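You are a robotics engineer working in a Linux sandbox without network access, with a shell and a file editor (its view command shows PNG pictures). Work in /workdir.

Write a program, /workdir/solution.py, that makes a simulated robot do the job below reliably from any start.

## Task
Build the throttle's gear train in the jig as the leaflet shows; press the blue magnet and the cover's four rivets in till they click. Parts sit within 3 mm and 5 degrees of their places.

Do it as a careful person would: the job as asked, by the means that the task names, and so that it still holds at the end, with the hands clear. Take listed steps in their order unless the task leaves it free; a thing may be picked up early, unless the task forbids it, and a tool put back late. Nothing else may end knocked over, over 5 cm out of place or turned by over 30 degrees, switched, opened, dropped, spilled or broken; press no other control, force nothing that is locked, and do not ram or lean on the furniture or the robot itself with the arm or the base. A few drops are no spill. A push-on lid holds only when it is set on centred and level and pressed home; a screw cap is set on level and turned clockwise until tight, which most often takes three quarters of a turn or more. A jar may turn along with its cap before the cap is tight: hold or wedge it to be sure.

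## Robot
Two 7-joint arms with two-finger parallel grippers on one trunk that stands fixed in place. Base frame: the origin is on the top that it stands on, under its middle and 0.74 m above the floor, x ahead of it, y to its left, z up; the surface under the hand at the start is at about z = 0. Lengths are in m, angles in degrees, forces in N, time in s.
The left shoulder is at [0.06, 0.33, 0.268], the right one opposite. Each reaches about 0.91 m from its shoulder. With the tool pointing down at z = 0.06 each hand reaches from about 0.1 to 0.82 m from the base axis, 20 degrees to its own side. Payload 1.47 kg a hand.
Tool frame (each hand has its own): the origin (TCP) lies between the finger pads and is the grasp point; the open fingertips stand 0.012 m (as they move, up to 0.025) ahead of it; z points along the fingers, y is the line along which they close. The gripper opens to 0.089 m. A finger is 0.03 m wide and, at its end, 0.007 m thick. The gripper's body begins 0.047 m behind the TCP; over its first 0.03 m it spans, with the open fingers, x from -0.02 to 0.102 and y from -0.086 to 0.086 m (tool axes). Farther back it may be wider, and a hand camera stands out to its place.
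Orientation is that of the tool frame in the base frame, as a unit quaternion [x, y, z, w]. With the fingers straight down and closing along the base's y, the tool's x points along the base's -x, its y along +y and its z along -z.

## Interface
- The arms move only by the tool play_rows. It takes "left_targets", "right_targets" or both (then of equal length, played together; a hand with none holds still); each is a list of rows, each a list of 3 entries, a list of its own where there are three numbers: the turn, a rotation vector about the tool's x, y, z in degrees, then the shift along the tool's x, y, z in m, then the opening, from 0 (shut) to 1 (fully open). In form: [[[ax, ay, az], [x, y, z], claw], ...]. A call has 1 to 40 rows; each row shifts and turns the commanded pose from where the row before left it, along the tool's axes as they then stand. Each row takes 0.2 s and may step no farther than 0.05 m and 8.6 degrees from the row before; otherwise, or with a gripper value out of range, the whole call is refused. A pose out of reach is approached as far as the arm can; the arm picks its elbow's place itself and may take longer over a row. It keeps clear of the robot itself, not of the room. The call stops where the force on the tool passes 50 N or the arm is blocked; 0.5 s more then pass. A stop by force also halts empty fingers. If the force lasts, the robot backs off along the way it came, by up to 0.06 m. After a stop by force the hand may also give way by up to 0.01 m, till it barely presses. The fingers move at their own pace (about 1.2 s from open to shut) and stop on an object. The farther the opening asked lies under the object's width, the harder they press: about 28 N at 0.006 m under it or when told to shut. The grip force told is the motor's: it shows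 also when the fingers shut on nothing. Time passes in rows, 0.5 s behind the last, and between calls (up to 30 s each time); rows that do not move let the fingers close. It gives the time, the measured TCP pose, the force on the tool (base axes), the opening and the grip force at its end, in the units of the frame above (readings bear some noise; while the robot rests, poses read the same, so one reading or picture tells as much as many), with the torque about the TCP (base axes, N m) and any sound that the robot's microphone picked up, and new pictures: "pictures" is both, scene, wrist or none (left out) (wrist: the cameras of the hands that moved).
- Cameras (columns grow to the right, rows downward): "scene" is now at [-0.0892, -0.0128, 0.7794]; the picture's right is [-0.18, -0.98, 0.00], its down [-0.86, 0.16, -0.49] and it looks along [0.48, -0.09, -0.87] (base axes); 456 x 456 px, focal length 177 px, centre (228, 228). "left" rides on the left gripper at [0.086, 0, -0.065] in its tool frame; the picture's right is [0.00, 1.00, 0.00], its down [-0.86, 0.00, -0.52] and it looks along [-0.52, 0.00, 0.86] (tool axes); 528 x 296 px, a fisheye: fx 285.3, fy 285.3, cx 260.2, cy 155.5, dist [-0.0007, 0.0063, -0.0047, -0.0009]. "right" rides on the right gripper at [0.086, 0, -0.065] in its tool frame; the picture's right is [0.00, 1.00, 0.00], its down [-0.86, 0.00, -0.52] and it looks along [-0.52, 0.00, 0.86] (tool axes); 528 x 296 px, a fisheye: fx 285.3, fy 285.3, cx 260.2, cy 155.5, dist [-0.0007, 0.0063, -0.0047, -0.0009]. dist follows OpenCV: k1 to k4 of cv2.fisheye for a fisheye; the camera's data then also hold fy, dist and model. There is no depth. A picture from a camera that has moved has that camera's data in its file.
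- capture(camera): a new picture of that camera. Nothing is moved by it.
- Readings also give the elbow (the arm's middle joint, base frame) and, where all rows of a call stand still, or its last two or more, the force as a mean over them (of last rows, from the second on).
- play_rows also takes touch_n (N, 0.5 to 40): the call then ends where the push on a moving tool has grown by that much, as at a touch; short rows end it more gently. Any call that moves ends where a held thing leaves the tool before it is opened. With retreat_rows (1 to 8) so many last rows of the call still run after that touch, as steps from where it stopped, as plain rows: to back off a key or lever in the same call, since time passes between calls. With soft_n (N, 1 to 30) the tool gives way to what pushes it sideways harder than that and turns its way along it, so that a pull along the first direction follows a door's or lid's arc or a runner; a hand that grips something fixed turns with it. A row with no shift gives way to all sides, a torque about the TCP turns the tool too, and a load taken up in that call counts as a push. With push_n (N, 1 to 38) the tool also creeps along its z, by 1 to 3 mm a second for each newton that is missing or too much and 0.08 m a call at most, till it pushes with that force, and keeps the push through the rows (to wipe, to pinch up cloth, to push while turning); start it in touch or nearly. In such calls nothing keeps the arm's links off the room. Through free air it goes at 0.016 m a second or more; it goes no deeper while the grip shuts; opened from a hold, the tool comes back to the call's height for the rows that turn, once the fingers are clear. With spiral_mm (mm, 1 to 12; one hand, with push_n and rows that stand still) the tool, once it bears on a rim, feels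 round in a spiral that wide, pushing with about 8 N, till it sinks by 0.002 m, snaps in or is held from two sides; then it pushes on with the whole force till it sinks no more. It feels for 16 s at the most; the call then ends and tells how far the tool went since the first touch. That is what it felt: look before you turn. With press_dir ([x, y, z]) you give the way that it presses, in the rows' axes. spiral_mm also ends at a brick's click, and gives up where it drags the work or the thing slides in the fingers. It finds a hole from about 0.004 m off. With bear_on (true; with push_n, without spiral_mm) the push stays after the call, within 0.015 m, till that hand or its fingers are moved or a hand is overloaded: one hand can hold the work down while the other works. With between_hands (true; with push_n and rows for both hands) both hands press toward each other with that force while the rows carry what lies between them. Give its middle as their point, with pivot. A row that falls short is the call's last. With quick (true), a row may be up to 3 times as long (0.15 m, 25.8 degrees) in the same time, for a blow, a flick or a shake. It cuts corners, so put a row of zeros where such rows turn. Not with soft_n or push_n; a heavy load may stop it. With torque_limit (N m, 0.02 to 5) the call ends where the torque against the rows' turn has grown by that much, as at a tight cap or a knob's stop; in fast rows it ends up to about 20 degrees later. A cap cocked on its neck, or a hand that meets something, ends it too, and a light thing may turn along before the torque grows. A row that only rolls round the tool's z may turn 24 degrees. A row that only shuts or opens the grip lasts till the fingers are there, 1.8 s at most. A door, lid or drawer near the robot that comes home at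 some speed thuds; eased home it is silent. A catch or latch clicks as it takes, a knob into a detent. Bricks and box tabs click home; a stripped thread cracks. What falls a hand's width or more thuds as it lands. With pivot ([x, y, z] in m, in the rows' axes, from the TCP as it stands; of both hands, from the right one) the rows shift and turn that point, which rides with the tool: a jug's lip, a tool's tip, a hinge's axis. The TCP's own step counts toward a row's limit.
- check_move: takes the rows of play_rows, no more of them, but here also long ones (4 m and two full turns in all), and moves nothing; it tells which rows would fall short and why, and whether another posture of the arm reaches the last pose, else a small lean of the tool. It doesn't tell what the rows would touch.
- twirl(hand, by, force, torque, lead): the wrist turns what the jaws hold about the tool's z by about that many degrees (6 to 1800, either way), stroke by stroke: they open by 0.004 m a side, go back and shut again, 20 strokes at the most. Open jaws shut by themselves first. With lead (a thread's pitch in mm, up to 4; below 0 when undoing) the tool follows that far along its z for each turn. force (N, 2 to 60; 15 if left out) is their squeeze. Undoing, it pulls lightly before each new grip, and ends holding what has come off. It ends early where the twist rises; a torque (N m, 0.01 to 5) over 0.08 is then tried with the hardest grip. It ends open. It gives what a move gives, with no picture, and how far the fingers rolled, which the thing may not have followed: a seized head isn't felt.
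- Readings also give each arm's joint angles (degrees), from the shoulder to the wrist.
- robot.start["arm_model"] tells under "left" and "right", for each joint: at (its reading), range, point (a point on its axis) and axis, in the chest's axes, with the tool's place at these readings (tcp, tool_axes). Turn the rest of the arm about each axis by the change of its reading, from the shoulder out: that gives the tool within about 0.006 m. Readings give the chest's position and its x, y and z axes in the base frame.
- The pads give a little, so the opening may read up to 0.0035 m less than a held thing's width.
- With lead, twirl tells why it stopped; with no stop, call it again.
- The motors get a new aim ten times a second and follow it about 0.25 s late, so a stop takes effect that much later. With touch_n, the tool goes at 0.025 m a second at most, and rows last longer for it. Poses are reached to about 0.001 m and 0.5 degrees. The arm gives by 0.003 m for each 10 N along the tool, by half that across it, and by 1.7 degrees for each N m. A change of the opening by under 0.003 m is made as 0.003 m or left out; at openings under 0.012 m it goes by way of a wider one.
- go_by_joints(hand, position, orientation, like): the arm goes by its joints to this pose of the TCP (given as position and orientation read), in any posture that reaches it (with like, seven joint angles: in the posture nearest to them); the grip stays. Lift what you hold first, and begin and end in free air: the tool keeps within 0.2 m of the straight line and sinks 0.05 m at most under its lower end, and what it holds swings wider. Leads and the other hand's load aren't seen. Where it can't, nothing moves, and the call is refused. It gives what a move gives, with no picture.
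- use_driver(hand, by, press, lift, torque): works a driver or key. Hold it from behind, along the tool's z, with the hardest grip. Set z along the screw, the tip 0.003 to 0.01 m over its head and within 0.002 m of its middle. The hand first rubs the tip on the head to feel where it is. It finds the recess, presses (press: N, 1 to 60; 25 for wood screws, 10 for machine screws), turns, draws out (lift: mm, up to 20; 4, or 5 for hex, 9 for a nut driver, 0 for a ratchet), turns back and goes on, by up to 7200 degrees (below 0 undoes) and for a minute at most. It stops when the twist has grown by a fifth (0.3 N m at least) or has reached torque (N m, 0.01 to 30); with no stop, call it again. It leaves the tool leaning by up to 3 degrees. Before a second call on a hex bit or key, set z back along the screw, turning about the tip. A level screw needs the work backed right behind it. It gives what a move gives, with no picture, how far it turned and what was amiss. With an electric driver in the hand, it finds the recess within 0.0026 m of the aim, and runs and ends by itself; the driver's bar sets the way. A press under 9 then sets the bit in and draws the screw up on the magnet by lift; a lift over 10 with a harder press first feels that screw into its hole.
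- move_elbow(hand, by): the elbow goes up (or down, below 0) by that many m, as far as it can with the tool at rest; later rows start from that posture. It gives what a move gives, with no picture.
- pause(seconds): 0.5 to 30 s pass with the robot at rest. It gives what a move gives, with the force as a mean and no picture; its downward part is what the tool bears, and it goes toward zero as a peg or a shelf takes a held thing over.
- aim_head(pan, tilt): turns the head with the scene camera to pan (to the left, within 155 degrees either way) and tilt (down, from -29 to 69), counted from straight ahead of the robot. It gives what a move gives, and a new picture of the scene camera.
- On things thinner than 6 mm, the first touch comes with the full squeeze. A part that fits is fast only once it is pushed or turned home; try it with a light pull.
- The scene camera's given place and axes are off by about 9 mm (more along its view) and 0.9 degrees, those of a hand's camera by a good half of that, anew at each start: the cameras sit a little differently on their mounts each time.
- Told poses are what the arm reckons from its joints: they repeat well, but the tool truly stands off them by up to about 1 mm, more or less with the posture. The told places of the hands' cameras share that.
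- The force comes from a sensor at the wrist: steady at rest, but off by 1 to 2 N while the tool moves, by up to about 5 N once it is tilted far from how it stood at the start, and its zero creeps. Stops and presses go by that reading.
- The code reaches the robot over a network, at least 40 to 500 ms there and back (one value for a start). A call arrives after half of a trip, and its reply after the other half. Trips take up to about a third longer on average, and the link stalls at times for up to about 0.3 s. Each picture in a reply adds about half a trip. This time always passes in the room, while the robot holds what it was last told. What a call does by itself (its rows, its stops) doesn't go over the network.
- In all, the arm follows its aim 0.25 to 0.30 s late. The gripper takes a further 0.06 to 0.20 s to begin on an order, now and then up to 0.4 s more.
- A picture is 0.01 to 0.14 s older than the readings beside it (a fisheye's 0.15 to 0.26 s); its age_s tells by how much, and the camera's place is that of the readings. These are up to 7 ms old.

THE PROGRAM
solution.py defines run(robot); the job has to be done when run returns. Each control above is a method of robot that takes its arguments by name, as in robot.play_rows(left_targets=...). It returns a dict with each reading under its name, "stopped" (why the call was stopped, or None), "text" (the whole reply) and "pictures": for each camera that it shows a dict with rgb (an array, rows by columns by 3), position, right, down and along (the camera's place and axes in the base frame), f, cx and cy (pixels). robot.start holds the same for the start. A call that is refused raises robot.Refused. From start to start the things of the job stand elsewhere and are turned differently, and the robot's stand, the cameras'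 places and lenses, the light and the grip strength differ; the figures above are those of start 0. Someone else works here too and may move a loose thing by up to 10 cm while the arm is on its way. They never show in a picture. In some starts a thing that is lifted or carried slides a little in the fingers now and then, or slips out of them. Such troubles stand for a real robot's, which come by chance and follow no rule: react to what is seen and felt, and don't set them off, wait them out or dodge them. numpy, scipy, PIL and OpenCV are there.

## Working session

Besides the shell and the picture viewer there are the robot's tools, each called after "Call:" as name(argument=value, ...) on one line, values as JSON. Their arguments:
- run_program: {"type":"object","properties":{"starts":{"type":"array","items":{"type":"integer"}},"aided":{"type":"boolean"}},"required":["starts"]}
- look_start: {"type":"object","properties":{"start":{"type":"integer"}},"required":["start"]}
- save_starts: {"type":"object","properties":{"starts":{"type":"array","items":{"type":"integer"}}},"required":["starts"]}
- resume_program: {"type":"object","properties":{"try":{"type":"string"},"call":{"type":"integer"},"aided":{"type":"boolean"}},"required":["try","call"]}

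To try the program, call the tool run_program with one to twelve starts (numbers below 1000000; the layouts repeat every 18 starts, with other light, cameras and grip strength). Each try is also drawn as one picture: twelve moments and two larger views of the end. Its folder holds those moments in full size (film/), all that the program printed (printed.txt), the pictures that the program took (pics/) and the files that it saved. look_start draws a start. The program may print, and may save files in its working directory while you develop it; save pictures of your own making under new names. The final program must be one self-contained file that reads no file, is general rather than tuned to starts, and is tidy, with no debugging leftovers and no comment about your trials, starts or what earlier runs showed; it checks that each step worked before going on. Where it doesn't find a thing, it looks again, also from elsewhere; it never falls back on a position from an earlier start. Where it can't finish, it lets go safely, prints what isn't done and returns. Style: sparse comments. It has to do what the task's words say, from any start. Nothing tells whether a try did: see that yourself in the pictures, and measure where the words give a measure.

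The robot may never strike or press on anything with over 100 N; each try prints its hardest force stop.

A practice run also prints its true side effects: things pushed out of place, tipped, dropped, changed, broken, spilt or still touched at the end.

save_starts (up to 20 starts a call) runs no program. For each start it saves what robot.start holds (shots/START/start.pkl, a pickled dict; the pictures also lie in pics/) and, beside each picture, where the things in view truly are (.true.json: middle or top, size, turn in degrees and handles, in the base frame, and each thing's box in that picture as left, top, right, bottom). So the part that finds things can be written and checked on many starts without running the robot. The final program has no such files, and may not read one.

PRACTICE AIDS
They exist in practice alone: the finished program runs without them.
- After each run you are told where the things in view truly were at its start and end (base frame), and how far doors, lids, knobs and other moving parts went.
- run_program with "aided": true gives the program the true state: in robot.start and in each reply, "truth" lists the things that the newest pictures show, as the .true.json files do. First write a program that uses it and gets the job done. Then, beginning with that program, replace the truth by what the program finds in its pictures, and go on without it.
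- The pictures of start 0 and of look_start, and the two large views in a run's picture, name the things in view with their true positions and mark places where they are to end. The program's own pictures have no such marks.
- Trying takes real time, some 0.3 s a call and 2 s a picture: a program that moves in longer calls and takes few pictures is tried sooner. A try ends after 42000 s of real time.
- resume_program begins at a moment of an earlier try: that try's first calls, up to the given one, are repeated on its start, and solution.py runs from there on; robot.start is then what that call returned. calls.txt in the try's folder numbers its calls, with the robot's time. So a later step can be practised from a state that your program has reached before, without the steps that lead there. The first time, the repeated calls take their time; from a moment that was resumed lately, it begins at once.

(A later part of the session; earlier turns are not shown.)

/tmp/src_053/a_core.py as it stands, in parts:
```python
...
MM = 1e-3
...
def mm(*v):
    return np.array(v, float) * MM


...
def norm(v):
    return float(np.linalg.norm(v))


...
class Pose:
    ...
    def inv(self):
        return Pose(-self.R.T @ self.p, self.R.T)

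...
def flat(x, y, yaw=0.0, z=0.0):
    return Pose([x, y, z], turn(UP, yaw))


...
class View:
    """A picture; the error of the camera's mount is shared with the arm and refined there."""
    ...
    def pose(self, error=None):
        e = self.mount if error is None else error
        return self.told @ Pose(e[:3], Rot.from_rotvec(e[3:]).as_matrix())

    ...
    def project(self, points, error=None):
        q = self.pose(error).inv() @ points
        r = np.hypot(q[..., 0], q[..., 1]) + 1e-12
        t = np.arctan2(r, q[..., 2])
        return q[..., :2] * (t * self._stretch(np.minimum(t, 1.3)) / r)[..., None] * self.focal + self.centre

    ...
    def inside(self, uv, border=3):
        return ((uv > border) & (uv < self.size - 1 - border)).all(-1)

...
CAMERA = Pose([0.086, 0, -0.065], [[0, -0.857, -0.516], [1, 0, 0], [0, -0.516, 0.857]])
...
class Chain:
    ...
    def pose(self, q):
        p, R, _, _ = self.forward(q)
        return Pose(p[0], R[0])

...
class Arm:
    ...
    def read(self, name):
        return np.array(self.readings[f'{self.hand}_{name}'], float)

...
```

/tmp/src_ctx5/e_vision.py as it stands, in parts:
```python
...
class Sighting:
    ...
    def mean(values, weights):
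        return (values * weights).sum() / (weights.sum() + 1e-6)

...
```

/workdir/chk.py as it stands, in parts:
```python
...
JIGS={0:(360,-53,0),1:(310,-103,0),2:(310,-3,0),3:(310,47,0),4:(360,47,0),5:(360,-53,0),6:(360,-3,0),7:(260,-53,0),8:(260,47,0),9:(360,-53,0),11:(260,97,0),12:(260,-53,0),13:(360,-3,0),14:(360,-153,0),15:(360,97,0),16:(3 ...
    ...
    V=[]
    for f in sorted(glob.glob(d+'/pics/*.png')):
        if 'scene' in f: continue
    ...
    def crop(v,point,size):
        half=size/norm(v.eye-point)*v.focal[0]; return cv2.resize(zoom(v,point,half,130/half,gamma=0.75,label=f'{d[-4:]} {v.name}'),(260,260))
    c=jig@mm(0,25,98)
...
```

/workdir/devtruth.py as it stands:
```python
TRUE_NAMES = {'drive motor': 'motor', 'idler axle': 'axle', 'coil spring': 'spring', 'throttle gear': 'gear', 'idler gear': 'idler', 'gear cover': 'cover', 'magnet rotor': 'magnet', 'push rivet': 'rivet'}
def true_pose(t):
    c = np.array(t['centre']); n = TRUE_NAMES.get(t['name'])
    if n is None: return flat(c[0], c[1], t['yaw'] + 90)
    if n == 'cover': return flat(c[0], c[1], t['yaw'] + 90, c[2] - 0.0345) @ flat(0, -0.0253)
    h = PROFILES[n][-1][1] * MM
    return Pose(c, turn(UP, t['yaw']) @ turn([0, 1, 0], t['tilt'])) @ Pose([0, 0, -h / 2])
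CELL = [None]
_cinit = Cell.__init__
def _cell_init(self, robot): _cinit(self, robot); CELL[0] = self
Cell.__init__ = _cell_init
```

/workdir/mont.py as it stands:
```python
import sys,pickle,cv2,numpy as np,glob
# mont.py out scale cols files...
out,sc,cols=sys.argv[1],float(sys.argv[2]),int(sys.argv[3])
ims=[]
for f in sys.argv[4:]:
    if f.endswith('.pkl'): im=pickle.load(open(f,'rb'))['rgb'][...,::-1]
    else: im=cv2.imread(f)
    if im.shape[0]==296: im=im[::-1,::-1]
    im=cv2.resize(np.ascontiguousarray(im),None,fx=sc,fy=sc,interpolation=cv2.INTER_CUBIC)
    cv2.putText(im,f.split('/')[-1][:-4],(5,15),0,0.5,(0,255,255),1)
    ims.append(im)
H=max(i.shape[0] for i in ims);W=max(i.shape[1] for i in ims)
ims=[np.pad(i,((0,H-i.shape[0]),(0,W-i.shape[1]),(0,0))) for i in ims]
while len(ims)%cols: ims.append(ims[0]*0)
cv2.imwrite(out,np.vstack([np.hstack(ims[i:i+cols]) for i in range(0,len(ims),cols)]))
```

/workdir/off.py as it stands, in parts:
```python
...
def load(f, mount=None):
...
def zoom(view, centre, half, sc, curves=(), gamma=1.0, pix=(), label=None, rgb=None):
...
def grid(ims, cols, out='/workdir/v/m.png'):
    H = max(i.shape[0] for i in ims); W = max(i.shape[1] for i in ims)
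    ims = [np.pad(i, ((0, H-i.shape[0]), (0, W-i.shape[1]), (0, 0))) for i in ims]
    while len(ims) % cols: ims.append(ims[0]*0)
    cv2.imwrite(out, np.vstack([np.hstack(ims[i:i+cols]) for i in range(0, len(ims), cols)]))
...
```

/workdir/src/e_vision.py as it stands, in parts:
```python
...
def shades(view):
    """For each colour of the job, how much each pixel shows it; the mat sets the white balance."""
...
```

View /workdir/v/m.png

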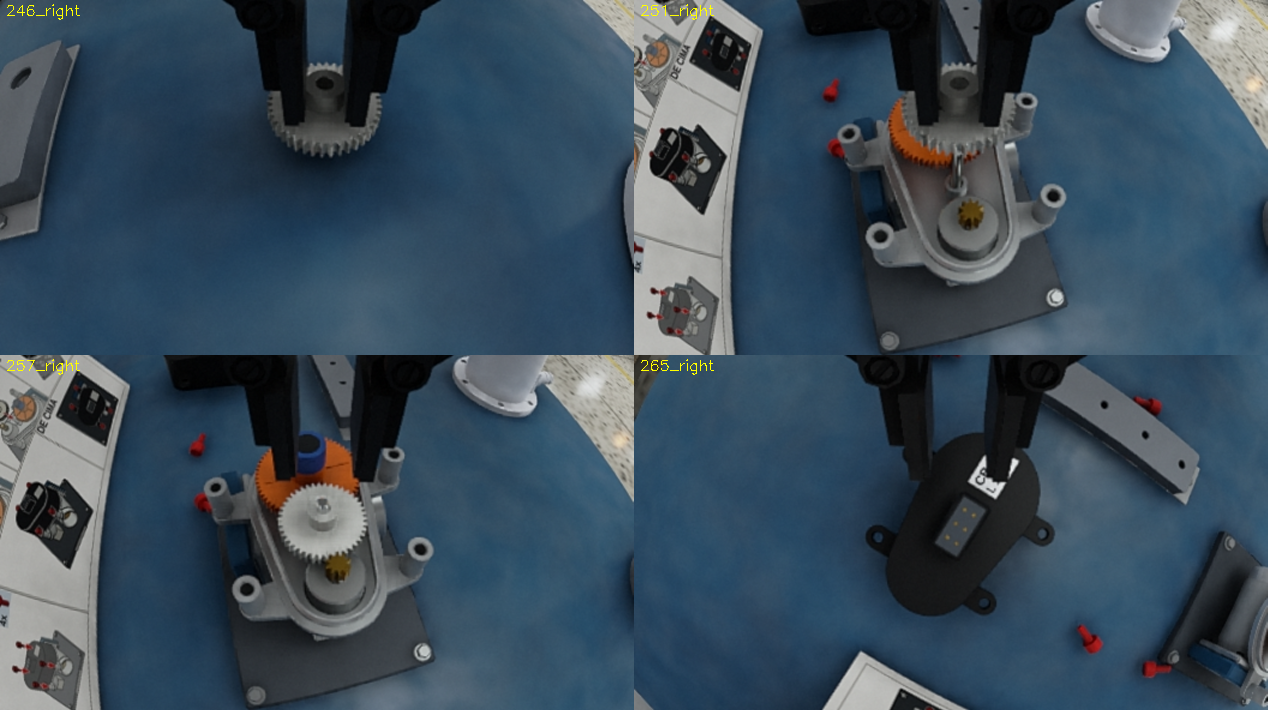

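Call:
run_program(starts=[2034,2035,2036,2037,2038,2039])

```text
start 2034: the program ran to its end; ended at 866 s after 439 calls; force stops 0; side effects: none; picture: runs/057_start2034/film.png
truly, at the start (base frame, m): drive motor middle [0.489, -0.106, 0.032], turned -82.0 degrees; idler axle middle [0.4, 0.295, 0.029], turned -90.0 degrees; coil spring middle [0.324, 0.11, 0.006], turned -151.0 degrees; throttle gear middle [0.245, 0.247, 0.008], turned 172.0 degrees; idler gear middle [0.444, 0.235, 0.014], turned 157.0 degrees; gear cover middle [0.434, -0.424, 0.035], turned 62.0 degrees; magnet rotor middle [0.273, 0.084, 0.007], turned 11.0 degrees; push rivet middle [0.182, 0.087, 0.007], turned 28.0 degrees; push rivet middle [0.456, 0.09, 0.007], turned 145.0 degrees; push rivet middle [0.336, -0.191, 0.007], turned -77.0 degrees; push rivet middle [0.461, -0.224, 0.007], turned -100.0 degrees; gear train leaflet middle [0.657, -0.057, 0.133], turned -86.0 degrees
truly, at the end (base frame, m): gear cover middle [0.36, -0.027, 0.113], turned -90.0 degrees; push rivet middle [0.412, -0.053, 0.102], turned 34.0 degrees; push rivet middle [0.308, -0.053, 0.102], turned 136.0 degrees; push rivet middle [0.403, 0.009, 0.102], turned 16.0 degrees; push rivet middle [0.317, 0.009, 0.102], turned -164.0 degrees
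The gear train is built; the magnet and all four rivets clicked.

start 2035: the program ran to its end; ended at 1213 s after 539 calls; force stops 0; side effects: none; picture: runs/057_start2035/film.png
truly, at the start (base frame, m): drive motor middle [0.23, 0.006, 0.032], turned 37.0 degrees; idler axle middle [0.35, 0.245, 0.029], turned -90.0 degrees; throttle gear middle [0.185, 0.085, 0.008], turned 38.0 degrees; idler gear middle [0.274, 0.064, 0.014], turned -43.0 degrees; gear cover middle [0.395, -0.279, 0.035], turned -31.0 degrees; magnet rotor middle [0.226, -0.123, 0.007], turned -19.0 degrees; push rivet middle [0.304, -0.422, 0.007], turned -35.0 degrees; push rivet middle [0.112, -0.095, 0.007], turned 82.0 degrees; push rivet middle [0.277, -0.507, 0.007], turned 177.0 degrees; push rivet middle [0.136, 0.015, 0.007], turned 13.0 degrees; gear train leaflet middle [0.621, -0.003, 0.133], turned -92.0 degrees
truly, at the end (base frame, m): gear cover middle [0.31, -0.077, 0.113], turned -90.0 degrees; push rivet middle [0.258, -0.103, 0.102], turned 134.0 degrees; push rivet middle [0.353, -0.041, 0.102], turned 17.0 degrees; push rivet middle [0.267, -0.041, 0.102], turned 150.0 degrees; push rivet middle [0.362, -0.103, 0.102], turned 46.0 degrees
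magnet: stopped (left hand): the held thing left the tool
idler: the idler is not between the fingers
The gear train is built; the magnet and all four rivets clicked.

start 2036: the program ran to its end; ended at 918 s after 480 calls; force stops 0; side effects: none; picture: runs/057_start2036/film.png
truly, at the start (base frame, m): drive motor middle [0.247, 0.14, 0.032], turned -120.0 degrees; idler axle middle [0.35, 0.345, 0.029], turned -90.0 degrees; coil spring middle [0.204, 0.047, 0.006], turned -161.0 degrees; throttle gear middle [0.474, 0.281, 0.008], turned 88.0 degrees; idler gear middle [0.385, 0.131, 0.014], turned -134.0 degrees; gear cover middle [0.409, -0.306, 0.035], turned 158.0 degrees; magnet rotor middle [0.465, -0.193, 0.007], turned -79.0 degrees; push rivet middle [0.199, -0.353, 0.007], turned -118.0 degrees; push rivet middle [0.119, 0.023, 0.007], turned -87.0 degrees; push rivet middle [0.211, -0.077, 0.007], turned 115.0 degrees; push rivet middle [0.291, -0.248, 0.007], turned -120.0 degrees; gear train leaflet middle [0.617, -0.017, 0.133], turned -90.0 degrees
truly, at the end (base frame, m): gear cover middle [0.31, 0.023, 0.113], turned -90.0 degrees; push rivet middle [0.258, -0.003, 0.102], turned 135.0 degrees; push rivet middle [0.353, 0.059, 0.102], turned -131.0 degrees; push rivet middle [0.362, -0.003, 0.102], turned -47.0 degrees; push rivet middle [0.267, 0.059, 0.102], turned -164.0 degrees
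rivet: the rivet is not between the fingers
The gear train is built; the magnet and all four rivets clicked.

start 2037: the program ran to its end; ended at 936 s after 457 calls; force stops 0; side effects: none; picture: runs/057_start2037/film.png
truly, at the start (base frame, m): drive motor middle [0.431, 0.276, 0.032], turned 83.0 degrees; idler axle middle [0.35, 0.395, 0.029], turned -90.0 degrees; coil spring middle [0.157, 0.23, 0.006], turned -123.0 degrees; throttle gear middle [0.403, 0.496, 0.008], turned 136.0 degrees; idler gear middle [0.296, 0.227, 0.014], turned 8.0 degrees; gear cover middle [0.349, -0.274, 0.035], turned 1.0 degrees; magnet rotor middle [0.24, -0.02, 0.007], turned 71.0 degrees; push rivet middle [0.442, 0.059, 0.007], turned 145.0 degrees; push rivet middle [0.388, -0.039, 0.007], turned -20.0 degrees; push rivet middle [0.459, 0.0, 0.007], turned 53.0 degrees; push rivet middle [0.176, -0.034, 0.007], turned -1.0 degrees; gear train leaflet middle [0.607, 0.072, 0.133], turned -89.0 degrees
truly, at the end (base frame, m): gear cover middle [0.31, 0.073, 0.113], turned -90.0 degrees; push rivet middle [0.267, 0.109, 0.102], turned -151.0 degrees; push rivet middle [0.353, 0.109, 0.102], turned -2.0 degrees; push rivet middle [0.258, 0.047, 0.102], turned -156.0 degrees; push rivet middle [0.362, 0.047, 0.102], turned -43.0 degrees
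gear: the gear is not between the fingers
rivet: stopped (left hand): the held thing left the tool
The gear train is built; the magnet and all four rivets clicked.

start 2038: the program ran to its end; ended at 950 s after 466 calls; force stops 0; side effects: none; picture: runs/057_start2038/film.png
truly, at the start (base frame, m): drive motor middle [0.474, 0.026, 0.032], turned 110.0 degrees; idler axle middle [0.4, 0.395, 0.029], turned -90.0 degrees; coil spring middle [0.203, 0.089, 0.006], turned 91.0 degrees; throttle gear middle [0.455, 0.236, 0.008], turned -42.0 degrees; idler gear middle [0.49, 0.232, 0.014], turned 4.0 degrees; gear cover middle [0.154, -0.121, 0.035], turned 157.0 degrees; magnet rotor middle [0.494, -0.106, 0.007], turned 55.0 degrees; push rivet middle [0.359, 0.229, 0.007], turned -78.0 degrees; push rivet middle [0.338, -0.06, 0.007], turned 20.0 degrees; push rivet middle [0.318, -0.025, 0.013], turned -95.0 degrees; push rivet middle [0.178, -0.269, 0.007], turned -31.0 degrees; gear train leaflet middle [0.663, 0.084, 0.133], turned -94.0 degrees
truly, at the end (base frame, m): gear cover middle [0.36, 0.072, 0.113], turned -90.0 degrees; push rivet middle [0.412, 0.047, 0.102], turned -24.0 degrees; push rivet middle [0.317, 0.109, 0.102], turned -118.0 degrees; push rivet middle [0.308, 0.047, 0.102], turned -135.0 degrees
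The gear train is built; the magnet and all four rivets clicked.

start 2039: the program ran to its end; ended at 916 s after 455 calls; force stops 0; side effects: none; picture: runs/057_start2039/film.png
truly, at the start (base frame, m): drive motor middle [0.474, 0.349, 0.032], turned 99.0 degrees; idler axle middle [0.4, 0.295, 0.029], turned -90.0 degrees; coil spring middle [0.173, 0.272, 0.006], turned -110.0 degrees; throttle gear middle [0.163, 0.052, 0.008], turned -32.0 degrees; idler gear middle [0.24, 0.138, 0.014], turned 104.0 degrees; gear cover middle [0.407, -0.385, 0.035], turned 166.0 degrees; magnet rotor middle [0.415, -0.257, 0.007], turned -52.0 degrees; push rivet middle [0.473, -0.123, 0.007], turned 64.0 degrees; push rivet middle [0.223, -0.021, 0.007], turned 77.0 degrees; push rivet middle [0.39, -0.167, 0.007], turned 113.0 degrees; push rivet middle [0.464, -0.204, 0.007], turned -33.0 degrees; gear train leaflet middle [0.605, 0.067, 0.133], turned -88.0 degrees
truly, at the end (base frame, m): gear cover middle [0.36, -0.028, 0.113], turned -90.0 degrees; push rivet middle [0.317, 0.009, 0.102], turned -180.0 degrees; push rivet middle [0.403, 0.009, 0.102], turned 47.0 degrees; push rivet middle [0.412, -0.053, 0.102], turned 32.0 degrees; push rivet middle [0.308, -0.053, 0.102], turned 134.0 degrees
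motor: stopped (left hand): the held thing left the tool
The gear train is built; the magnet and all four rivets clicked.
```

```bash
cd /workdir && python3 chk.py 057
```

```text
(no output)
```

View /workdir/v/m.png

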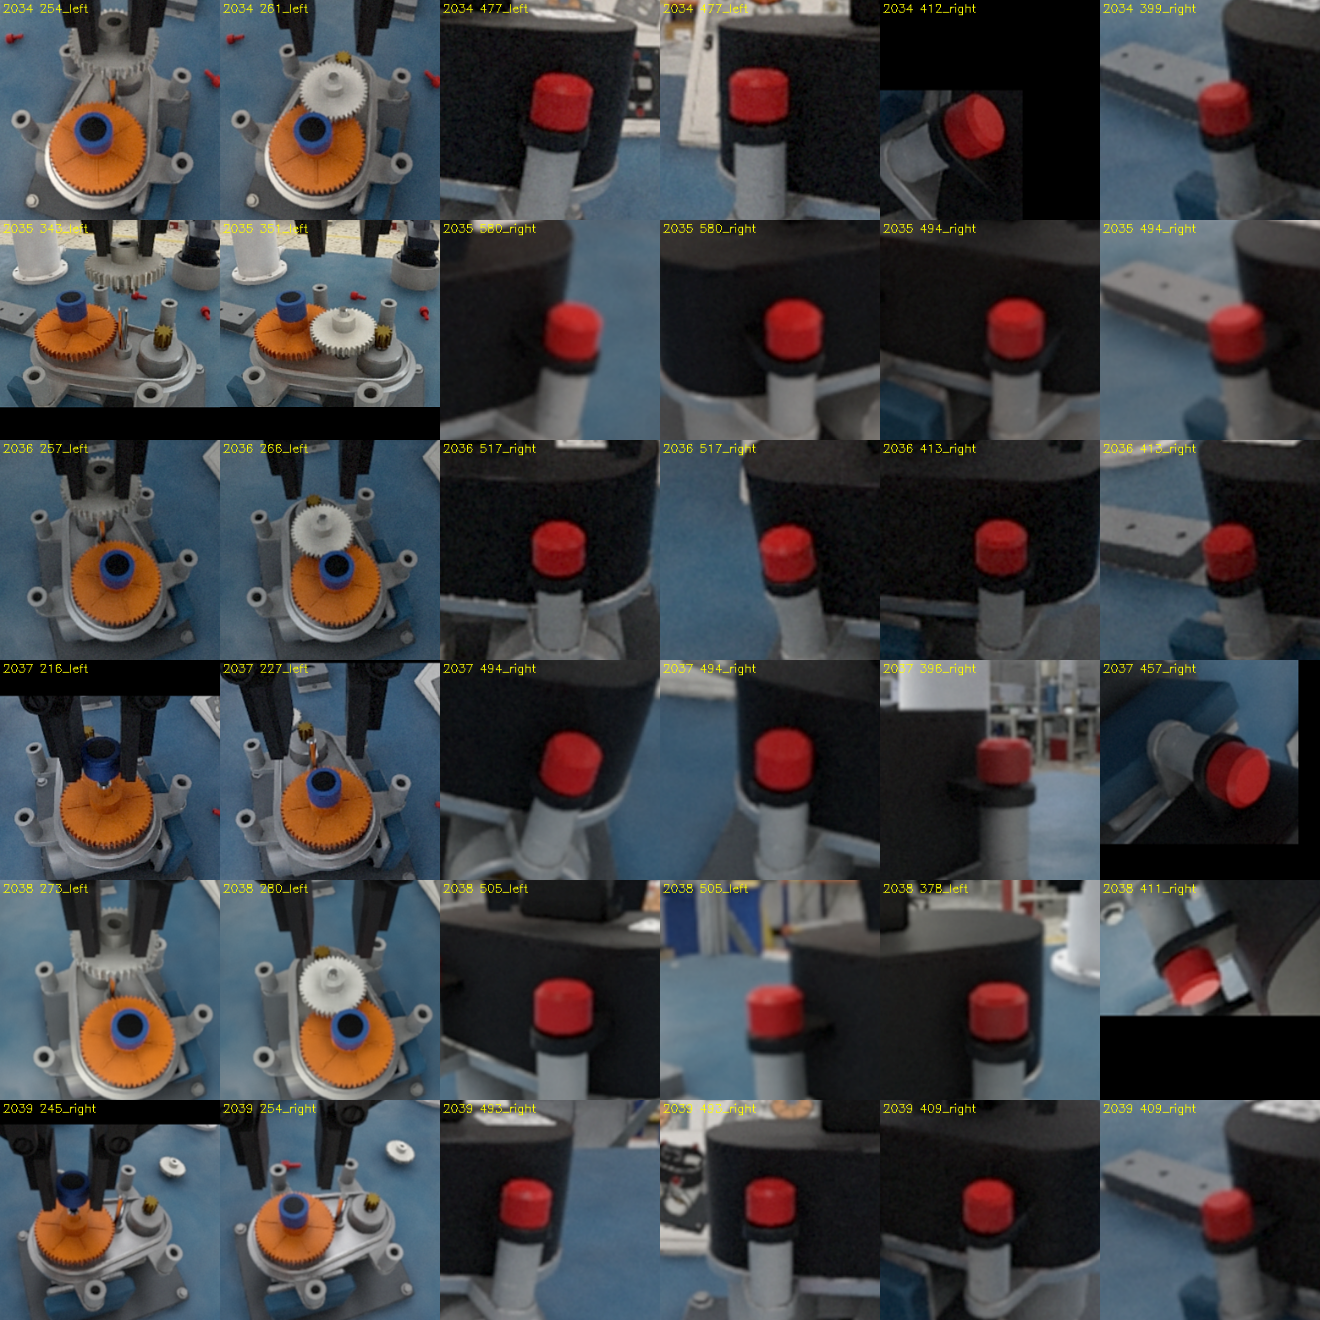

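```bash
cd /workdir && cat > t85.py <<'E'
# last view before the cover goes on that looks at the idler's place
from off import *
import json
src=open('chk.py').read()
exec(src[src.index('JIGS='):src.index('rows=[]')])
out=[]
for d in sys.argv[1:]:
    n=int(d.split('start')[1])%18; jig=j10 if n==10 else flat(JIGS[n][0]*MM,JIGS[n][1]*MM)
    ok=[]
    for f in sorted(glob.glob(d+'/pics/*.png')):
        if 'scene' in f: continue
        p=json.load(open(f[:-3]+'json')); p['rgb']=cv2.imread(f)[...,::-1].copy(); v=View(p,np.zeros(6)); v.name=f.split('/')[-1][:-4]
        c=jig@mm(0,30,100); uv=v.project(c)
        if v.inside(uv,30) and norm(v.eye-c)<0.26:
            x,y=uv.astype(int)
            if shades(v)['orange'][max(0,y-70):y+70,max(0,x-70):x+70].mean()>0.02: ok.append(v)
    for v in ok[-3:]:
        half=0.075/norm(v.eye-c)*v.focal[0]
        out.append(cv2.resize(zoom(v,c,half,170/half,gamma=0.75,label=f'{d[-4:]} {v.name}'),(340,340)))
grid(out,3)
E
python3 t85.py runs/057_start2037 runs/057_start2039
```

```text
(no output)
```

View /workdir/v/m.png

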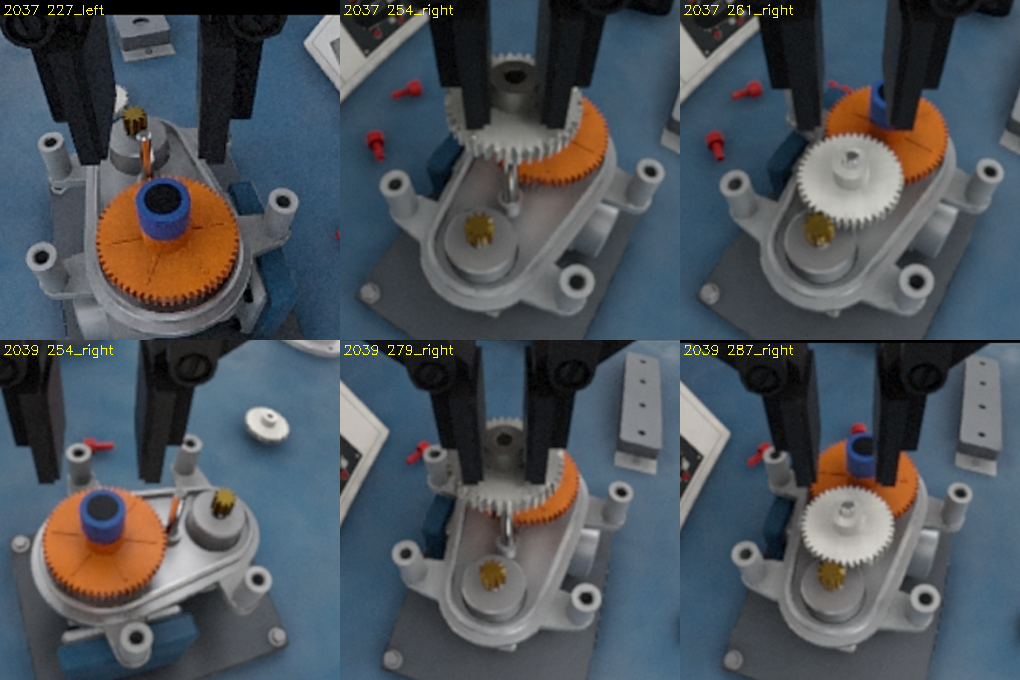

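Call:
run_program(starts=[2040,2041,2042,2043,2044,2045])

```text
start 2040: the program ran to its end; ended at 935 s after 416 calls; force stops 0; side effects: none; picture: runs/058_start2040/film.png
truly, at the start (base frame, m): drive motor middle [0.304, 0.415, 0.032], turned 172.0 degrees; idler axle middle [0.4, 0.345, 0.029], turned -90.0 degrees; coil spring middle [0.321, 0.266, 0.006], turned -63.0 degrees; throttle gear middle [0.231, 0.226, 0.008], turned 176.0 degrees; idler gear middle [0.184, 0.094, 0.014], turned -130.0 degrees; gear cover middle [0.397, -0.183, 0.035], turned -70.0 degrees; magnet rotor middle [0.35, 0.127, 0.007], turned -92.0 degrees; push rivet middle [0.389, 0.177, 0.007], turned 165.0 degrees; push rivet middle [0.24, -0.348, 0.007], turned -145.0 degrees; push rivet middle [0.246, 0.027, 0.007], turned 30.0 degrees; push rivet middle [0.328, -0.296, 0.007], turned -129.0 degrees; gear train leaflet middle [0.641, 0.115, 0.133], turned -101.0 degrees
truly, at the end (base frame, m): gear cover middle [0.36, 0.023, 0.113], turned -90.0 degrees; push rivet middle [0.412, -0.003, 0.102], turned 34.0 degrees; push rivet middle [0.317, 0.059, 0.102], turned 179.0 degrees; push rivet middle [0.308, -0.003, 0.102], turned -136.0 degrees
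The gear train is built; the magnet and all four rivets clicked.

start 2041: the program ran to its end; ended at 1219 s after 574 calls; force stops 0; side effects: none; picture: runs/058_start2041/film.png
truly, at the start (base frame, m): drive motor middle [0.37, 0.242, 0.032], turned 112.0 degrees; idler axle middle [0.3, 0.295, 0.029], turned -90.0 degrees; coil spring middle [0.172, 0.094, 0.006], turned 149.0 degrees; throttle gear middle [0.078, 0.209, 0.008], turned -13.0 degrees; idler gear middle [0.188, 0.01, 0.014], turned -167.0 degrees; gear cover middle [0.383, -0.376, 0.035], turned -87.0 degrees; magnet rotor middle [0.114, -0.048, 0.007], turned 162.0 degrees; push rivet middle [0.187, -0.038, 0.007], turned 155.0 degrees; push rivet middle [0.348, -0.133, 0.007], turned 19.0 degrees; push rivet middle [0.343, -0.194, 0.007], turned -35.0 degrees; push rivet middle [0.422, -0.116, 0.007], turned 64.0 degrees; gear train leaflet middle [0.562, -0.029, 0.133], turned -90.0 degrees
truly, at the end (base frame, m): gear cover middle [0.26, -0.027, 0.113], turned -90.0 degrees; push rivet middle [0.217, 0.009, 0.102], turned 44.0 degrees; push rivet middle [0.312, -0.053, 0.102], turned 1.0 degrees; push rivet middle [0.303, 0.009, 0.102], turned 29.0 degrees; push rivet middle [0.208, -0.053, 0.102], turned 117.0 degrees
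spring: the spring is not between the fingers
spring: the spring is not between the fingers
idler: the idler was not gripped as meant
The gear train is built; the magnet and all four rivets clicked.

start 2042: the program ran to its end; ended at 877 s after 443 calls; force stops 0; side effects: none; picture: runs/058_start2042/film.png
truly, at the start (base frame, m): drive motor middle [0.252, 0.206, 0.032], turned 175.0 degrees; idler axle middle [0.3, 0.395, 0.029], turned -90.0 degrees; coil spring middle [0.387, 0.26, 0.006], turned 99.0 degrees; throttle gear middle [0.169, 0.272, 0.008], turned 138.0 degrees; idler gear middle [0.141, 0.146, 0.014], turned -136.0 degrees; gear cover middle [0.278, -0.255, 0.035], turned 75.0 degrees; magnet rotor middle [0.417, 0.196, 0.007], turned 120.0 degrees; push rivet middle [0.25, -0.078, 0.007], turned -111.0 degrees; push rivet middle [0.404, -0.194, 0.007], turned 105.0 degrees; push rivet middle [0.25, -0.142, 0.007], turned -76.0 degrees; push rivet middle [0.38, -0.09, 0.007], turned -42.0 degrees; gear train leaflet middle [0.56, 0.03, 0.133], turned -85.0 degrees
truly, at the end (base frame, m): gear cover middle [0.26, 0.072, 0.113], turned -90.0 degrees; push rivet middle [0.303, 0.109, 0.102], turned -26.0 degrees; push rivet middle [0.208, 0.047, 0.102], turned -135.0 degrees; push rivet middle [0.312, 0.047, 0.102], turned 37.0 degrees; push rivet middle [0.217, 0.109, 0.102], turned -150.0 degrees
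The gear train is built; the magnet and all four rivets clicked.

start 2043: the program ran to its end; ended at 802 s after 426 calls; force stops 0; side effects: none; picture: runs/058_start2043/film.png
truly, at the start (base frame, m): drive motor middle [0.303, 0.151, 0.032], turned -127.0 degrees; idler axle middle [0.4, 0.295, 0.029], turned -90.0 degrees; coil spring middle [0.257, 0.3, 0.006], turned 132.0 degrees; throttle gear middle [0.492, 0.134, 0.008], turned 74.0 degrees; idler gear middle [0.193, 0.0, 0.014], turned 38.0 degrees; gear cover middle [0.447, -0.34, 0.035], turned 20.0 degrees; magnet rotor middle [0.452, 0.014, 0.007], turned 109.0 degrees; push rivet middle [0.283, 0.1, 0.007], turned 134.0 degrees; push rivet middle [0.481, -0.155, 0.007], turned -105.0 degrees; push rivet middle [0.379, -0.168, 0.007], turned 18.0 degrees; push rivet middle [0.187, -0.059, 0.007], turned -143.0 degrees; gear train leaflet middle [0.669, -0.084, 0.133], turned -86.0 degrees
truly, at the end (base frame, m): gear cover middle [0.36, -0.027, 0.113], turned -90.0 degrees; push rivet middle [0.403, 0.009, 0.102], turned 16.0 degrees; push rivet middle [0.308, -0.053, 0.102], turned 163.0 degrees; push rivet middle [0.412, -0.053, 0.102], turned 47.0 degrees; push rivet middle [0.317, 0.009, 0.102], turned 166.0 degrees
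The gear train is built; the magnet and all four rivets clicked.

start 2044: the program ran to its end; ended at 894 s after 468 calls; force stops 0; side effects: none; picture: runs/058_start2044/film.png
truly, at the start (base frame, m): drive motor middle [0.286, 0.098, 0.032], turned -94.0 degrees; idler axle middle [0.145, 0.138, 0.029], turned -45.0 degrees; coil spring middle [0.398, -0.025, 0.006], turned -32.0 degrees; throttle gear middle [0.177, 0.303, 0.008], turned -136.0 degrees; idler gear middle [0.109, -0.004, 0.014], turned 8.0 degrees; gear cover middle [0.54, -0.205, 0.035], turned 133.0 degrees; magnet rotor middle [0.235, 0.012, 0.007], turned 13.0 degrees; push rivet middle [0.168, -0.138, 0.007], turned -152.0 degrees; push rivet middle [0.458, -0.041, 0.007], turned -93.0 degrees; push rivet middle [0.375, -0.479, 0.007], turned -16.0 degrees; push rivet middle [0.461, -0.15, 0.007], turned 35.0 degrees; gear train leaflet middle [0.593, 0.045, 0.133], turned -48.0 degrees
truly, at the end (base frame, m): gear cover middle [0.344, -0.119, 0.113], turned -45.0 degrees; push rivet middle [0.288, -0.123, 0.102], turned -109.0 degrees; push rivet middle [0.326, -0.173, 0.102], turned -166.0 degrees
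rivet: stopped (left hand): the held thing left the tool
The gear train is built; the magnet and all four rivets clicked.

start 2045: the program ran to its end; ended at 1002 s after 484 calls; force stops 0; side effects: none; picture: runs/058_start2045/film.png
truly, at the start (base frame, m): drive motor middle [0.433, 0.512, 0.032], turned -178.0 degrees; idler axle middle [0.3, 0.445, 0.029], turned -90.0 degrees; coil spring middle [0.398, 0.032, 0.006], turned -105.0 degrees; throttle gear middle [0.166, 0.317, 0.008], turned -149.0 degrees; idler gear middle [0.199, 0.259, 0.014], turned -102.0 degrees; gear cover middle [0.209, -0.294, 0.035], turned 154.0 degrees; magnet rotor middle [0.404, 0.178, 0.007], turned 170.0 degrees; push rivet middle [0.374, 0.105, 0.007], turned 143.0 degrees; push rivet middle [0.388, -0.095, 0.007], turned 76.0 degrees; push rivet middle [0.151, 0.168, 0.007], turned -166.0 degrees; push rivet middle [0.291, -0.096, 0.007], turned -17.0 degrees; gear train leaflet middle [0.559, 0.035, 0.133], turned -90.0 degrees
truly, at the end (base frame, m): gear cover middle [0.26, 0.122, 0.113], turned -90.0 degrees; push rivet middle [0.312, 0.097, 0.102], turned -22.0 degrees; push rivet middle [0.208, 0.097, 0.102], turned -140.0 degrees; push rivet middle [0.303, 0.159, 0.102], turned 2.0 degrees; push rivet middle [0.217, 0.159, 0.102], turned -163.0 degrees
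looking: no free way for the arm
rivet: no free way for the arm
looking: no free way for the arm
The gear train is built; the magnet and all four rivets clicked.
```

```bash
cd /workdir && cmp solution.py /tmp/clean_056.py && echo same && python3 chk.py 058
```

```text
same
```

View /workdir/v/m.png

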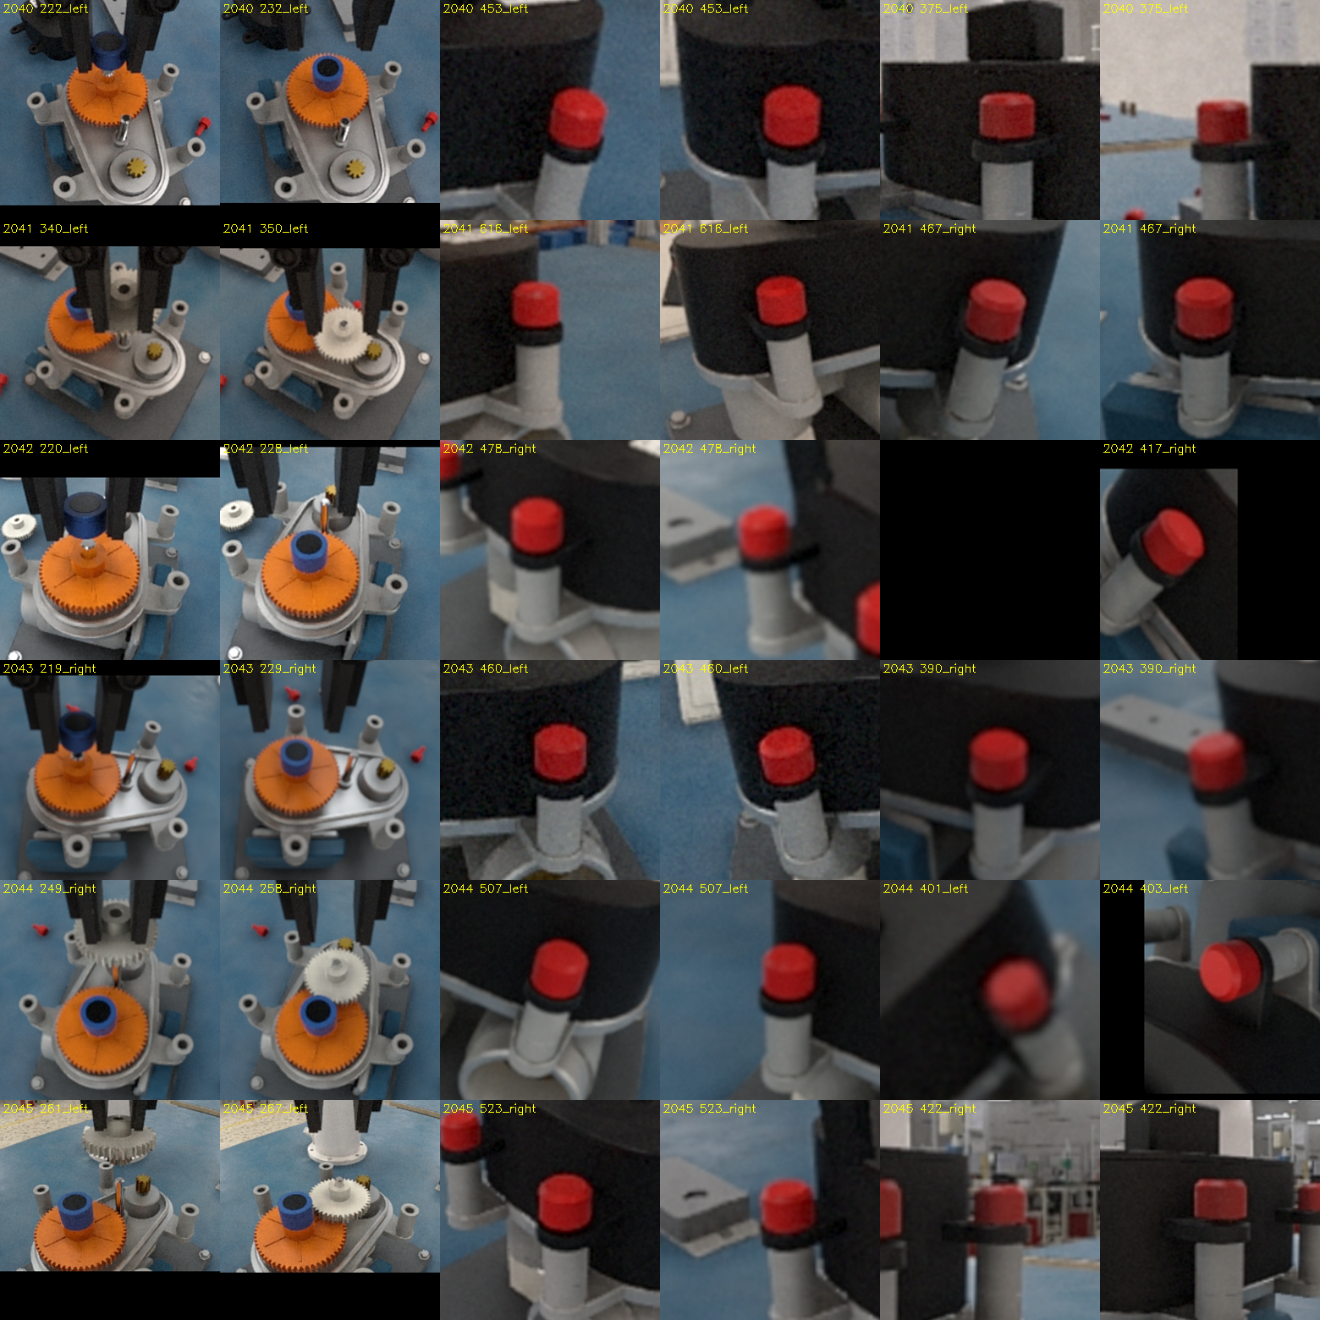

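```bash
cd /workdir && python3 t85.py runs/058_start2040 runs/058_start2042 runs/058_start2043 && cp v/m.png v/idlers.png && cat > t86.py <<'E'
# the view of the shaft's foot just before the gear comes into the jig
from off import *
import json
src=open('chk.py').read()
exec(src[src.index('JIGS='):src.index('rows=[]')])
out=[]
for d in sorted(sum([glob.glob(f'runs/{r}_start*') for r in sys.argv[1:]],[])):
    n=int(d.split('start')[1])%18; jig=j10 if n==10 else flat(JIGS[n][0]*MM,JIGS[n][1]*MM)
    last=None; c=jig@mm(0,10,88)
    for f in sorted(glob.glob(d+'/pics/*.png')):
        if 'scene' in f: continue
        p=json.load(open(f[:-3]+'json')); p['rgb']=cv2.imread(f)[...,::-1].copy(); v=View(p,np.zeros(6)); v.name=f.split('/')[-1][:-4]
        uv=v.project(c)
        if v.inside(uv,25) and norm(v.eye-c)<0.24:
            x,y=uv.astype(int)
            if shades(v)['orange'][max(0,y-60):y+60,max(0,x-60):x+60].mean()>0.05 and np.linalg.norm((v.eye-c)[:2])<0.2 and last is not None and int(v.name[:3])>90: break
            tip=v.pose()@(CAMERA.inv().p)
            if np.linalg.norm((tip-c)[:2])<0.05: last=v
    v=last; half=0.06/norm(v.eye-c)*v.focal[0]
    out.append(cv2.resize(zoom(v,c,half,120/half,gamma=0.75,label=f'{d[-4:]} {v.name}'),(240,240)))
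grid(out,6)
E
python3 t86.py 056 057 058 && cp v/m.png v/springs.png
```

```text
(no output)
```

View /workdir/v/idlers.png

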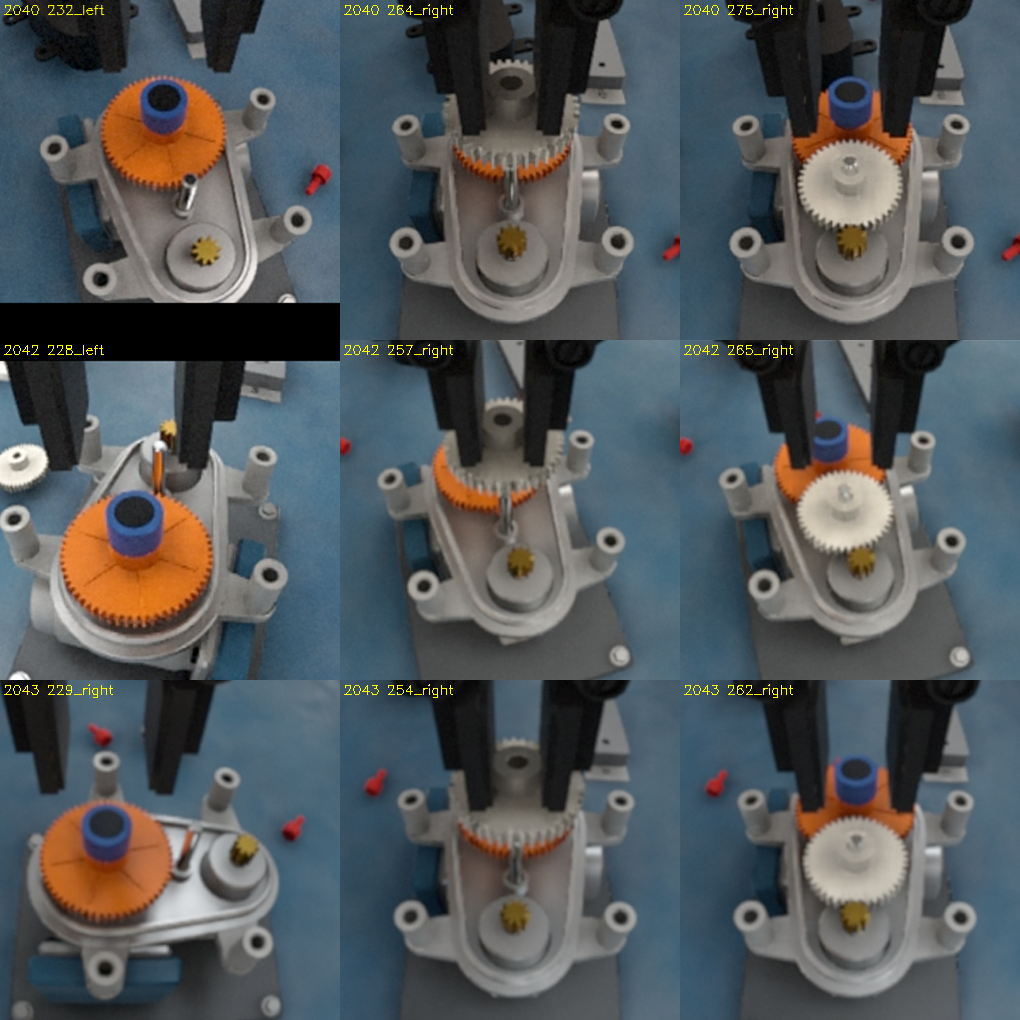

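View /workdir/v/springs.png

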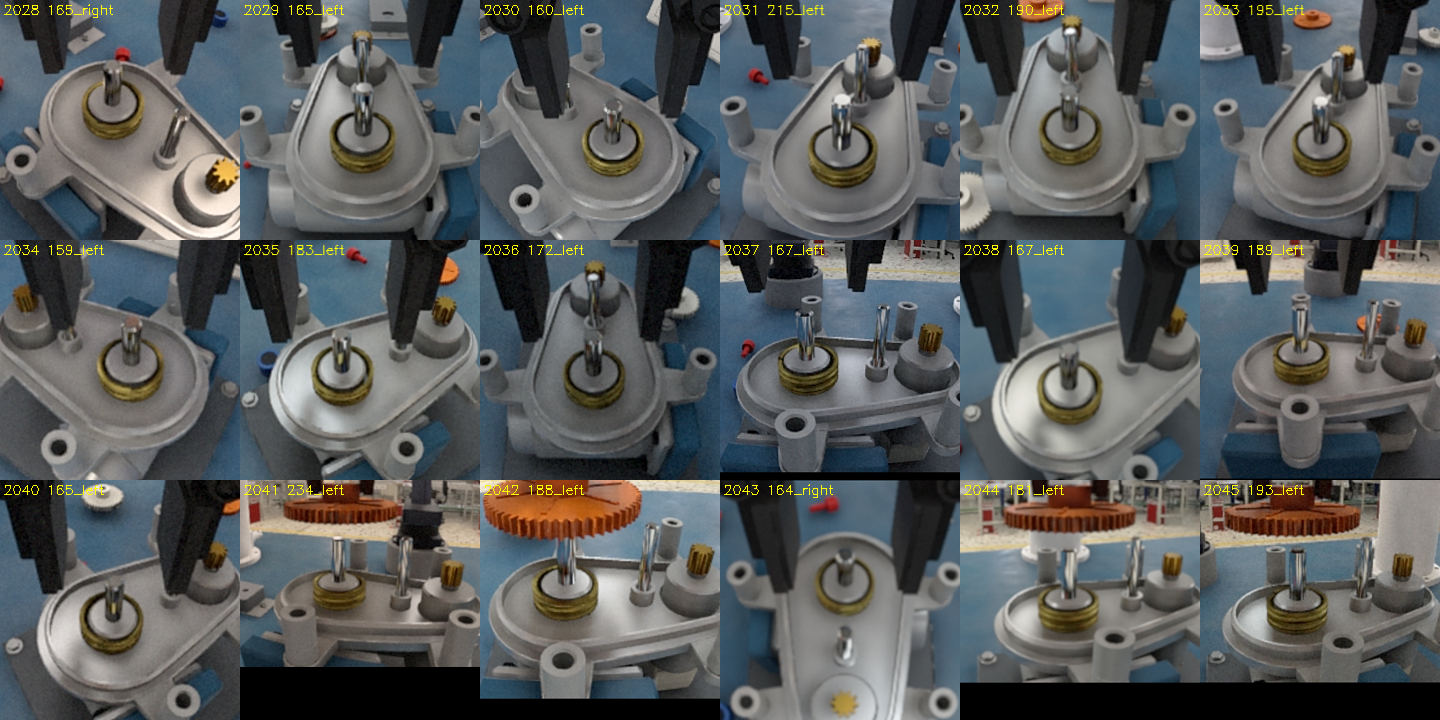

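```bash
cd /workdir && grep -nE "open\(|pickle|json|import os|np\.load|imread|imwrite|truth|TODO|debug|time\.sleep" solution.py; echo ---; grep -n "print(" solution.py; echo ---; grep -n "#" solution.py | cut -c1-150; echo ---; grep -n -B6 "is not between the fingers\|not gripped as meant" solution.py | cut -c1-140; echo ---; head -5 runs/058_start2044/calls.txt | cut -c1-200; for d in runs/05[678]_start*; do echo "$d $(grep -ci 'thud' $d/calls.txt) $(grep -ci 'left the tool' $d/calls.txt) $(grep -ciE 'its limit|blocked' $d/calls.txt)"; done
```

```text
---
763:                print('looking:', trouble)
1493:                    print(f'the {part.name} is no longer where it was')
1538:                print('survey:', trouble)
1804:                print(f'{part.name}: {trouble}')
2293:            print(f'{name}: {trouble}')
2306:                print(f'{arm.hand} hand: {trouble}')
2324:            print('withdrawing:', trouble)
2334:        print('The gear train is built; the magnet and all four rivets clicked.')
2336:        print(f'Stopped, as {trouble}. Not fitted: {", ".join(to_do)}.')
---
29:# ---------------------------------------------------------------- geometry
152:# ---------------------------------------------------------------- cameras
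234:# ---------------------------------------------------------------- the arm
468:# ---------------------------------------------------------------- the things of the job
470:# The jig's frame lies on the bench under the throttle shaft; its y runs to the motor's pocket.
767:# ---------------------------------------------------------------- finding the jig
952:# ---------------------------------------------------------------- the loose parts
954:# Round parts from the foot up, as they stand when fitted: (z0, z1, radius, colour) in mm.
965:# How far the teeth show beyond each section's body.
967:# Tilts at which a round part can lie on the bench, the usual one first.
982:# Where each part goes, and the height of its foot as it first meets the jig, as it is let go and when it is home.
988:# Where something stands out of a fitted part's middle: the opening that clears it and the height of the face to feel.
1100:# ---------------------------------------------------------------- seeing the parts
1370:# ---------------------------------------------------------------- finding the parts
1375:# The colour that gives a part away, the height of that patch and its area, in mm.
1550:# ---------------------------------------------------------------- choosing a grip
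1552:# Sections of a part's profile that the fingers may hold, with a cost for each.
1555:# Tilts at which a part may be put down to be taken anew, the best first.
1751:# ---------------------------------------------------------------- taking and putting
1912:    if low:  # so thin a part is only held with the fingertips right down on the bench
2151:# ---------------------------------------------------------------- the job
---
1817-def holds(arm):
1818-    return arm.held is not None and abs(arm.width - arm.held.width) < 2.8 * MM
1819-
1820-
1821-def check_hold(arm):
1822-    if arm.held and not holds(arm):
1823:        raise Trouble(f'the {arm.held.name} is not between the fingers')
--
1934-    pose = fit(sightings, lambda x: believed.moved(along * (start + x[0]) * MM), [30])
1935-    off, score = (pose.p - believed.p) @ along, likeness(sightings, pose)
1936-    if part.name != 'axle' and score > 0.7 and abs(off) > 2.5 * MM and steep(view, believed @ part.middle):
1937-        part.grasp = view.tool.inv() @ pose
1938-        if abs(off) > 5 * MM:
1939-            let_go(arm, wider(part.width, 4))
1940:            raise Trouble(f'the {part.name} was not gripped as meant')
---
1 4.1 s go_by_joints
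2 5.7 s go_by_joints
3 5.8 s capture
4 10.4 s go_by_joints
5 10.4 s capture
runs/056_start2028 0 0 0
runs/056_start2029 0 0 0
runs/056_start2030 0 0 0
runs/056_start2031 0 0 0
runs/056_start2032 0 0 0
runs/056_start2033 0 0 0
runs/057_start2034 0 0 0
runs/057_start2035 0 0 0
runs/057_start2036 0 0 0
runs/057_start2037 0 0 0
runs/057_start2038 0 0 0
runs/057_start2039 0 0 0
runs/058_start2040 0 0 0
runs/058_start2041 0 0 0
runs/058_start2042 0 0 0
runs/058_start2043 0 0 0
runs/058_start2044 0 0 0
runs/058_start2045 0 0 0
```

```bash
cd /workdir && sed -n '/^def run/,$p' solution.py; python3 mont.py v/m.png 0.8 1 runs/058_start2044/film.png 2>/dev/null; ls runs/058_start2044 | head
```

```text
def run(robot):
    cell, to_do = Cell(robot), list(ORDER)
    try:
        prepare(cell)
        while to_do:
            fit_part(cell, to_do[0])
            to_do.pop(0)
        print('The gear train is built; the magnet and all four rivets clicked.')
    except (Trouble, Halt) as trouble:
        print(f'Stopped, as {trouble}. Not fitted: {", ".join(to_do)}.')
    finally:
        withdraw(cell)
calls.txt
film
film.png
pics
printed.txt
solution.py
```

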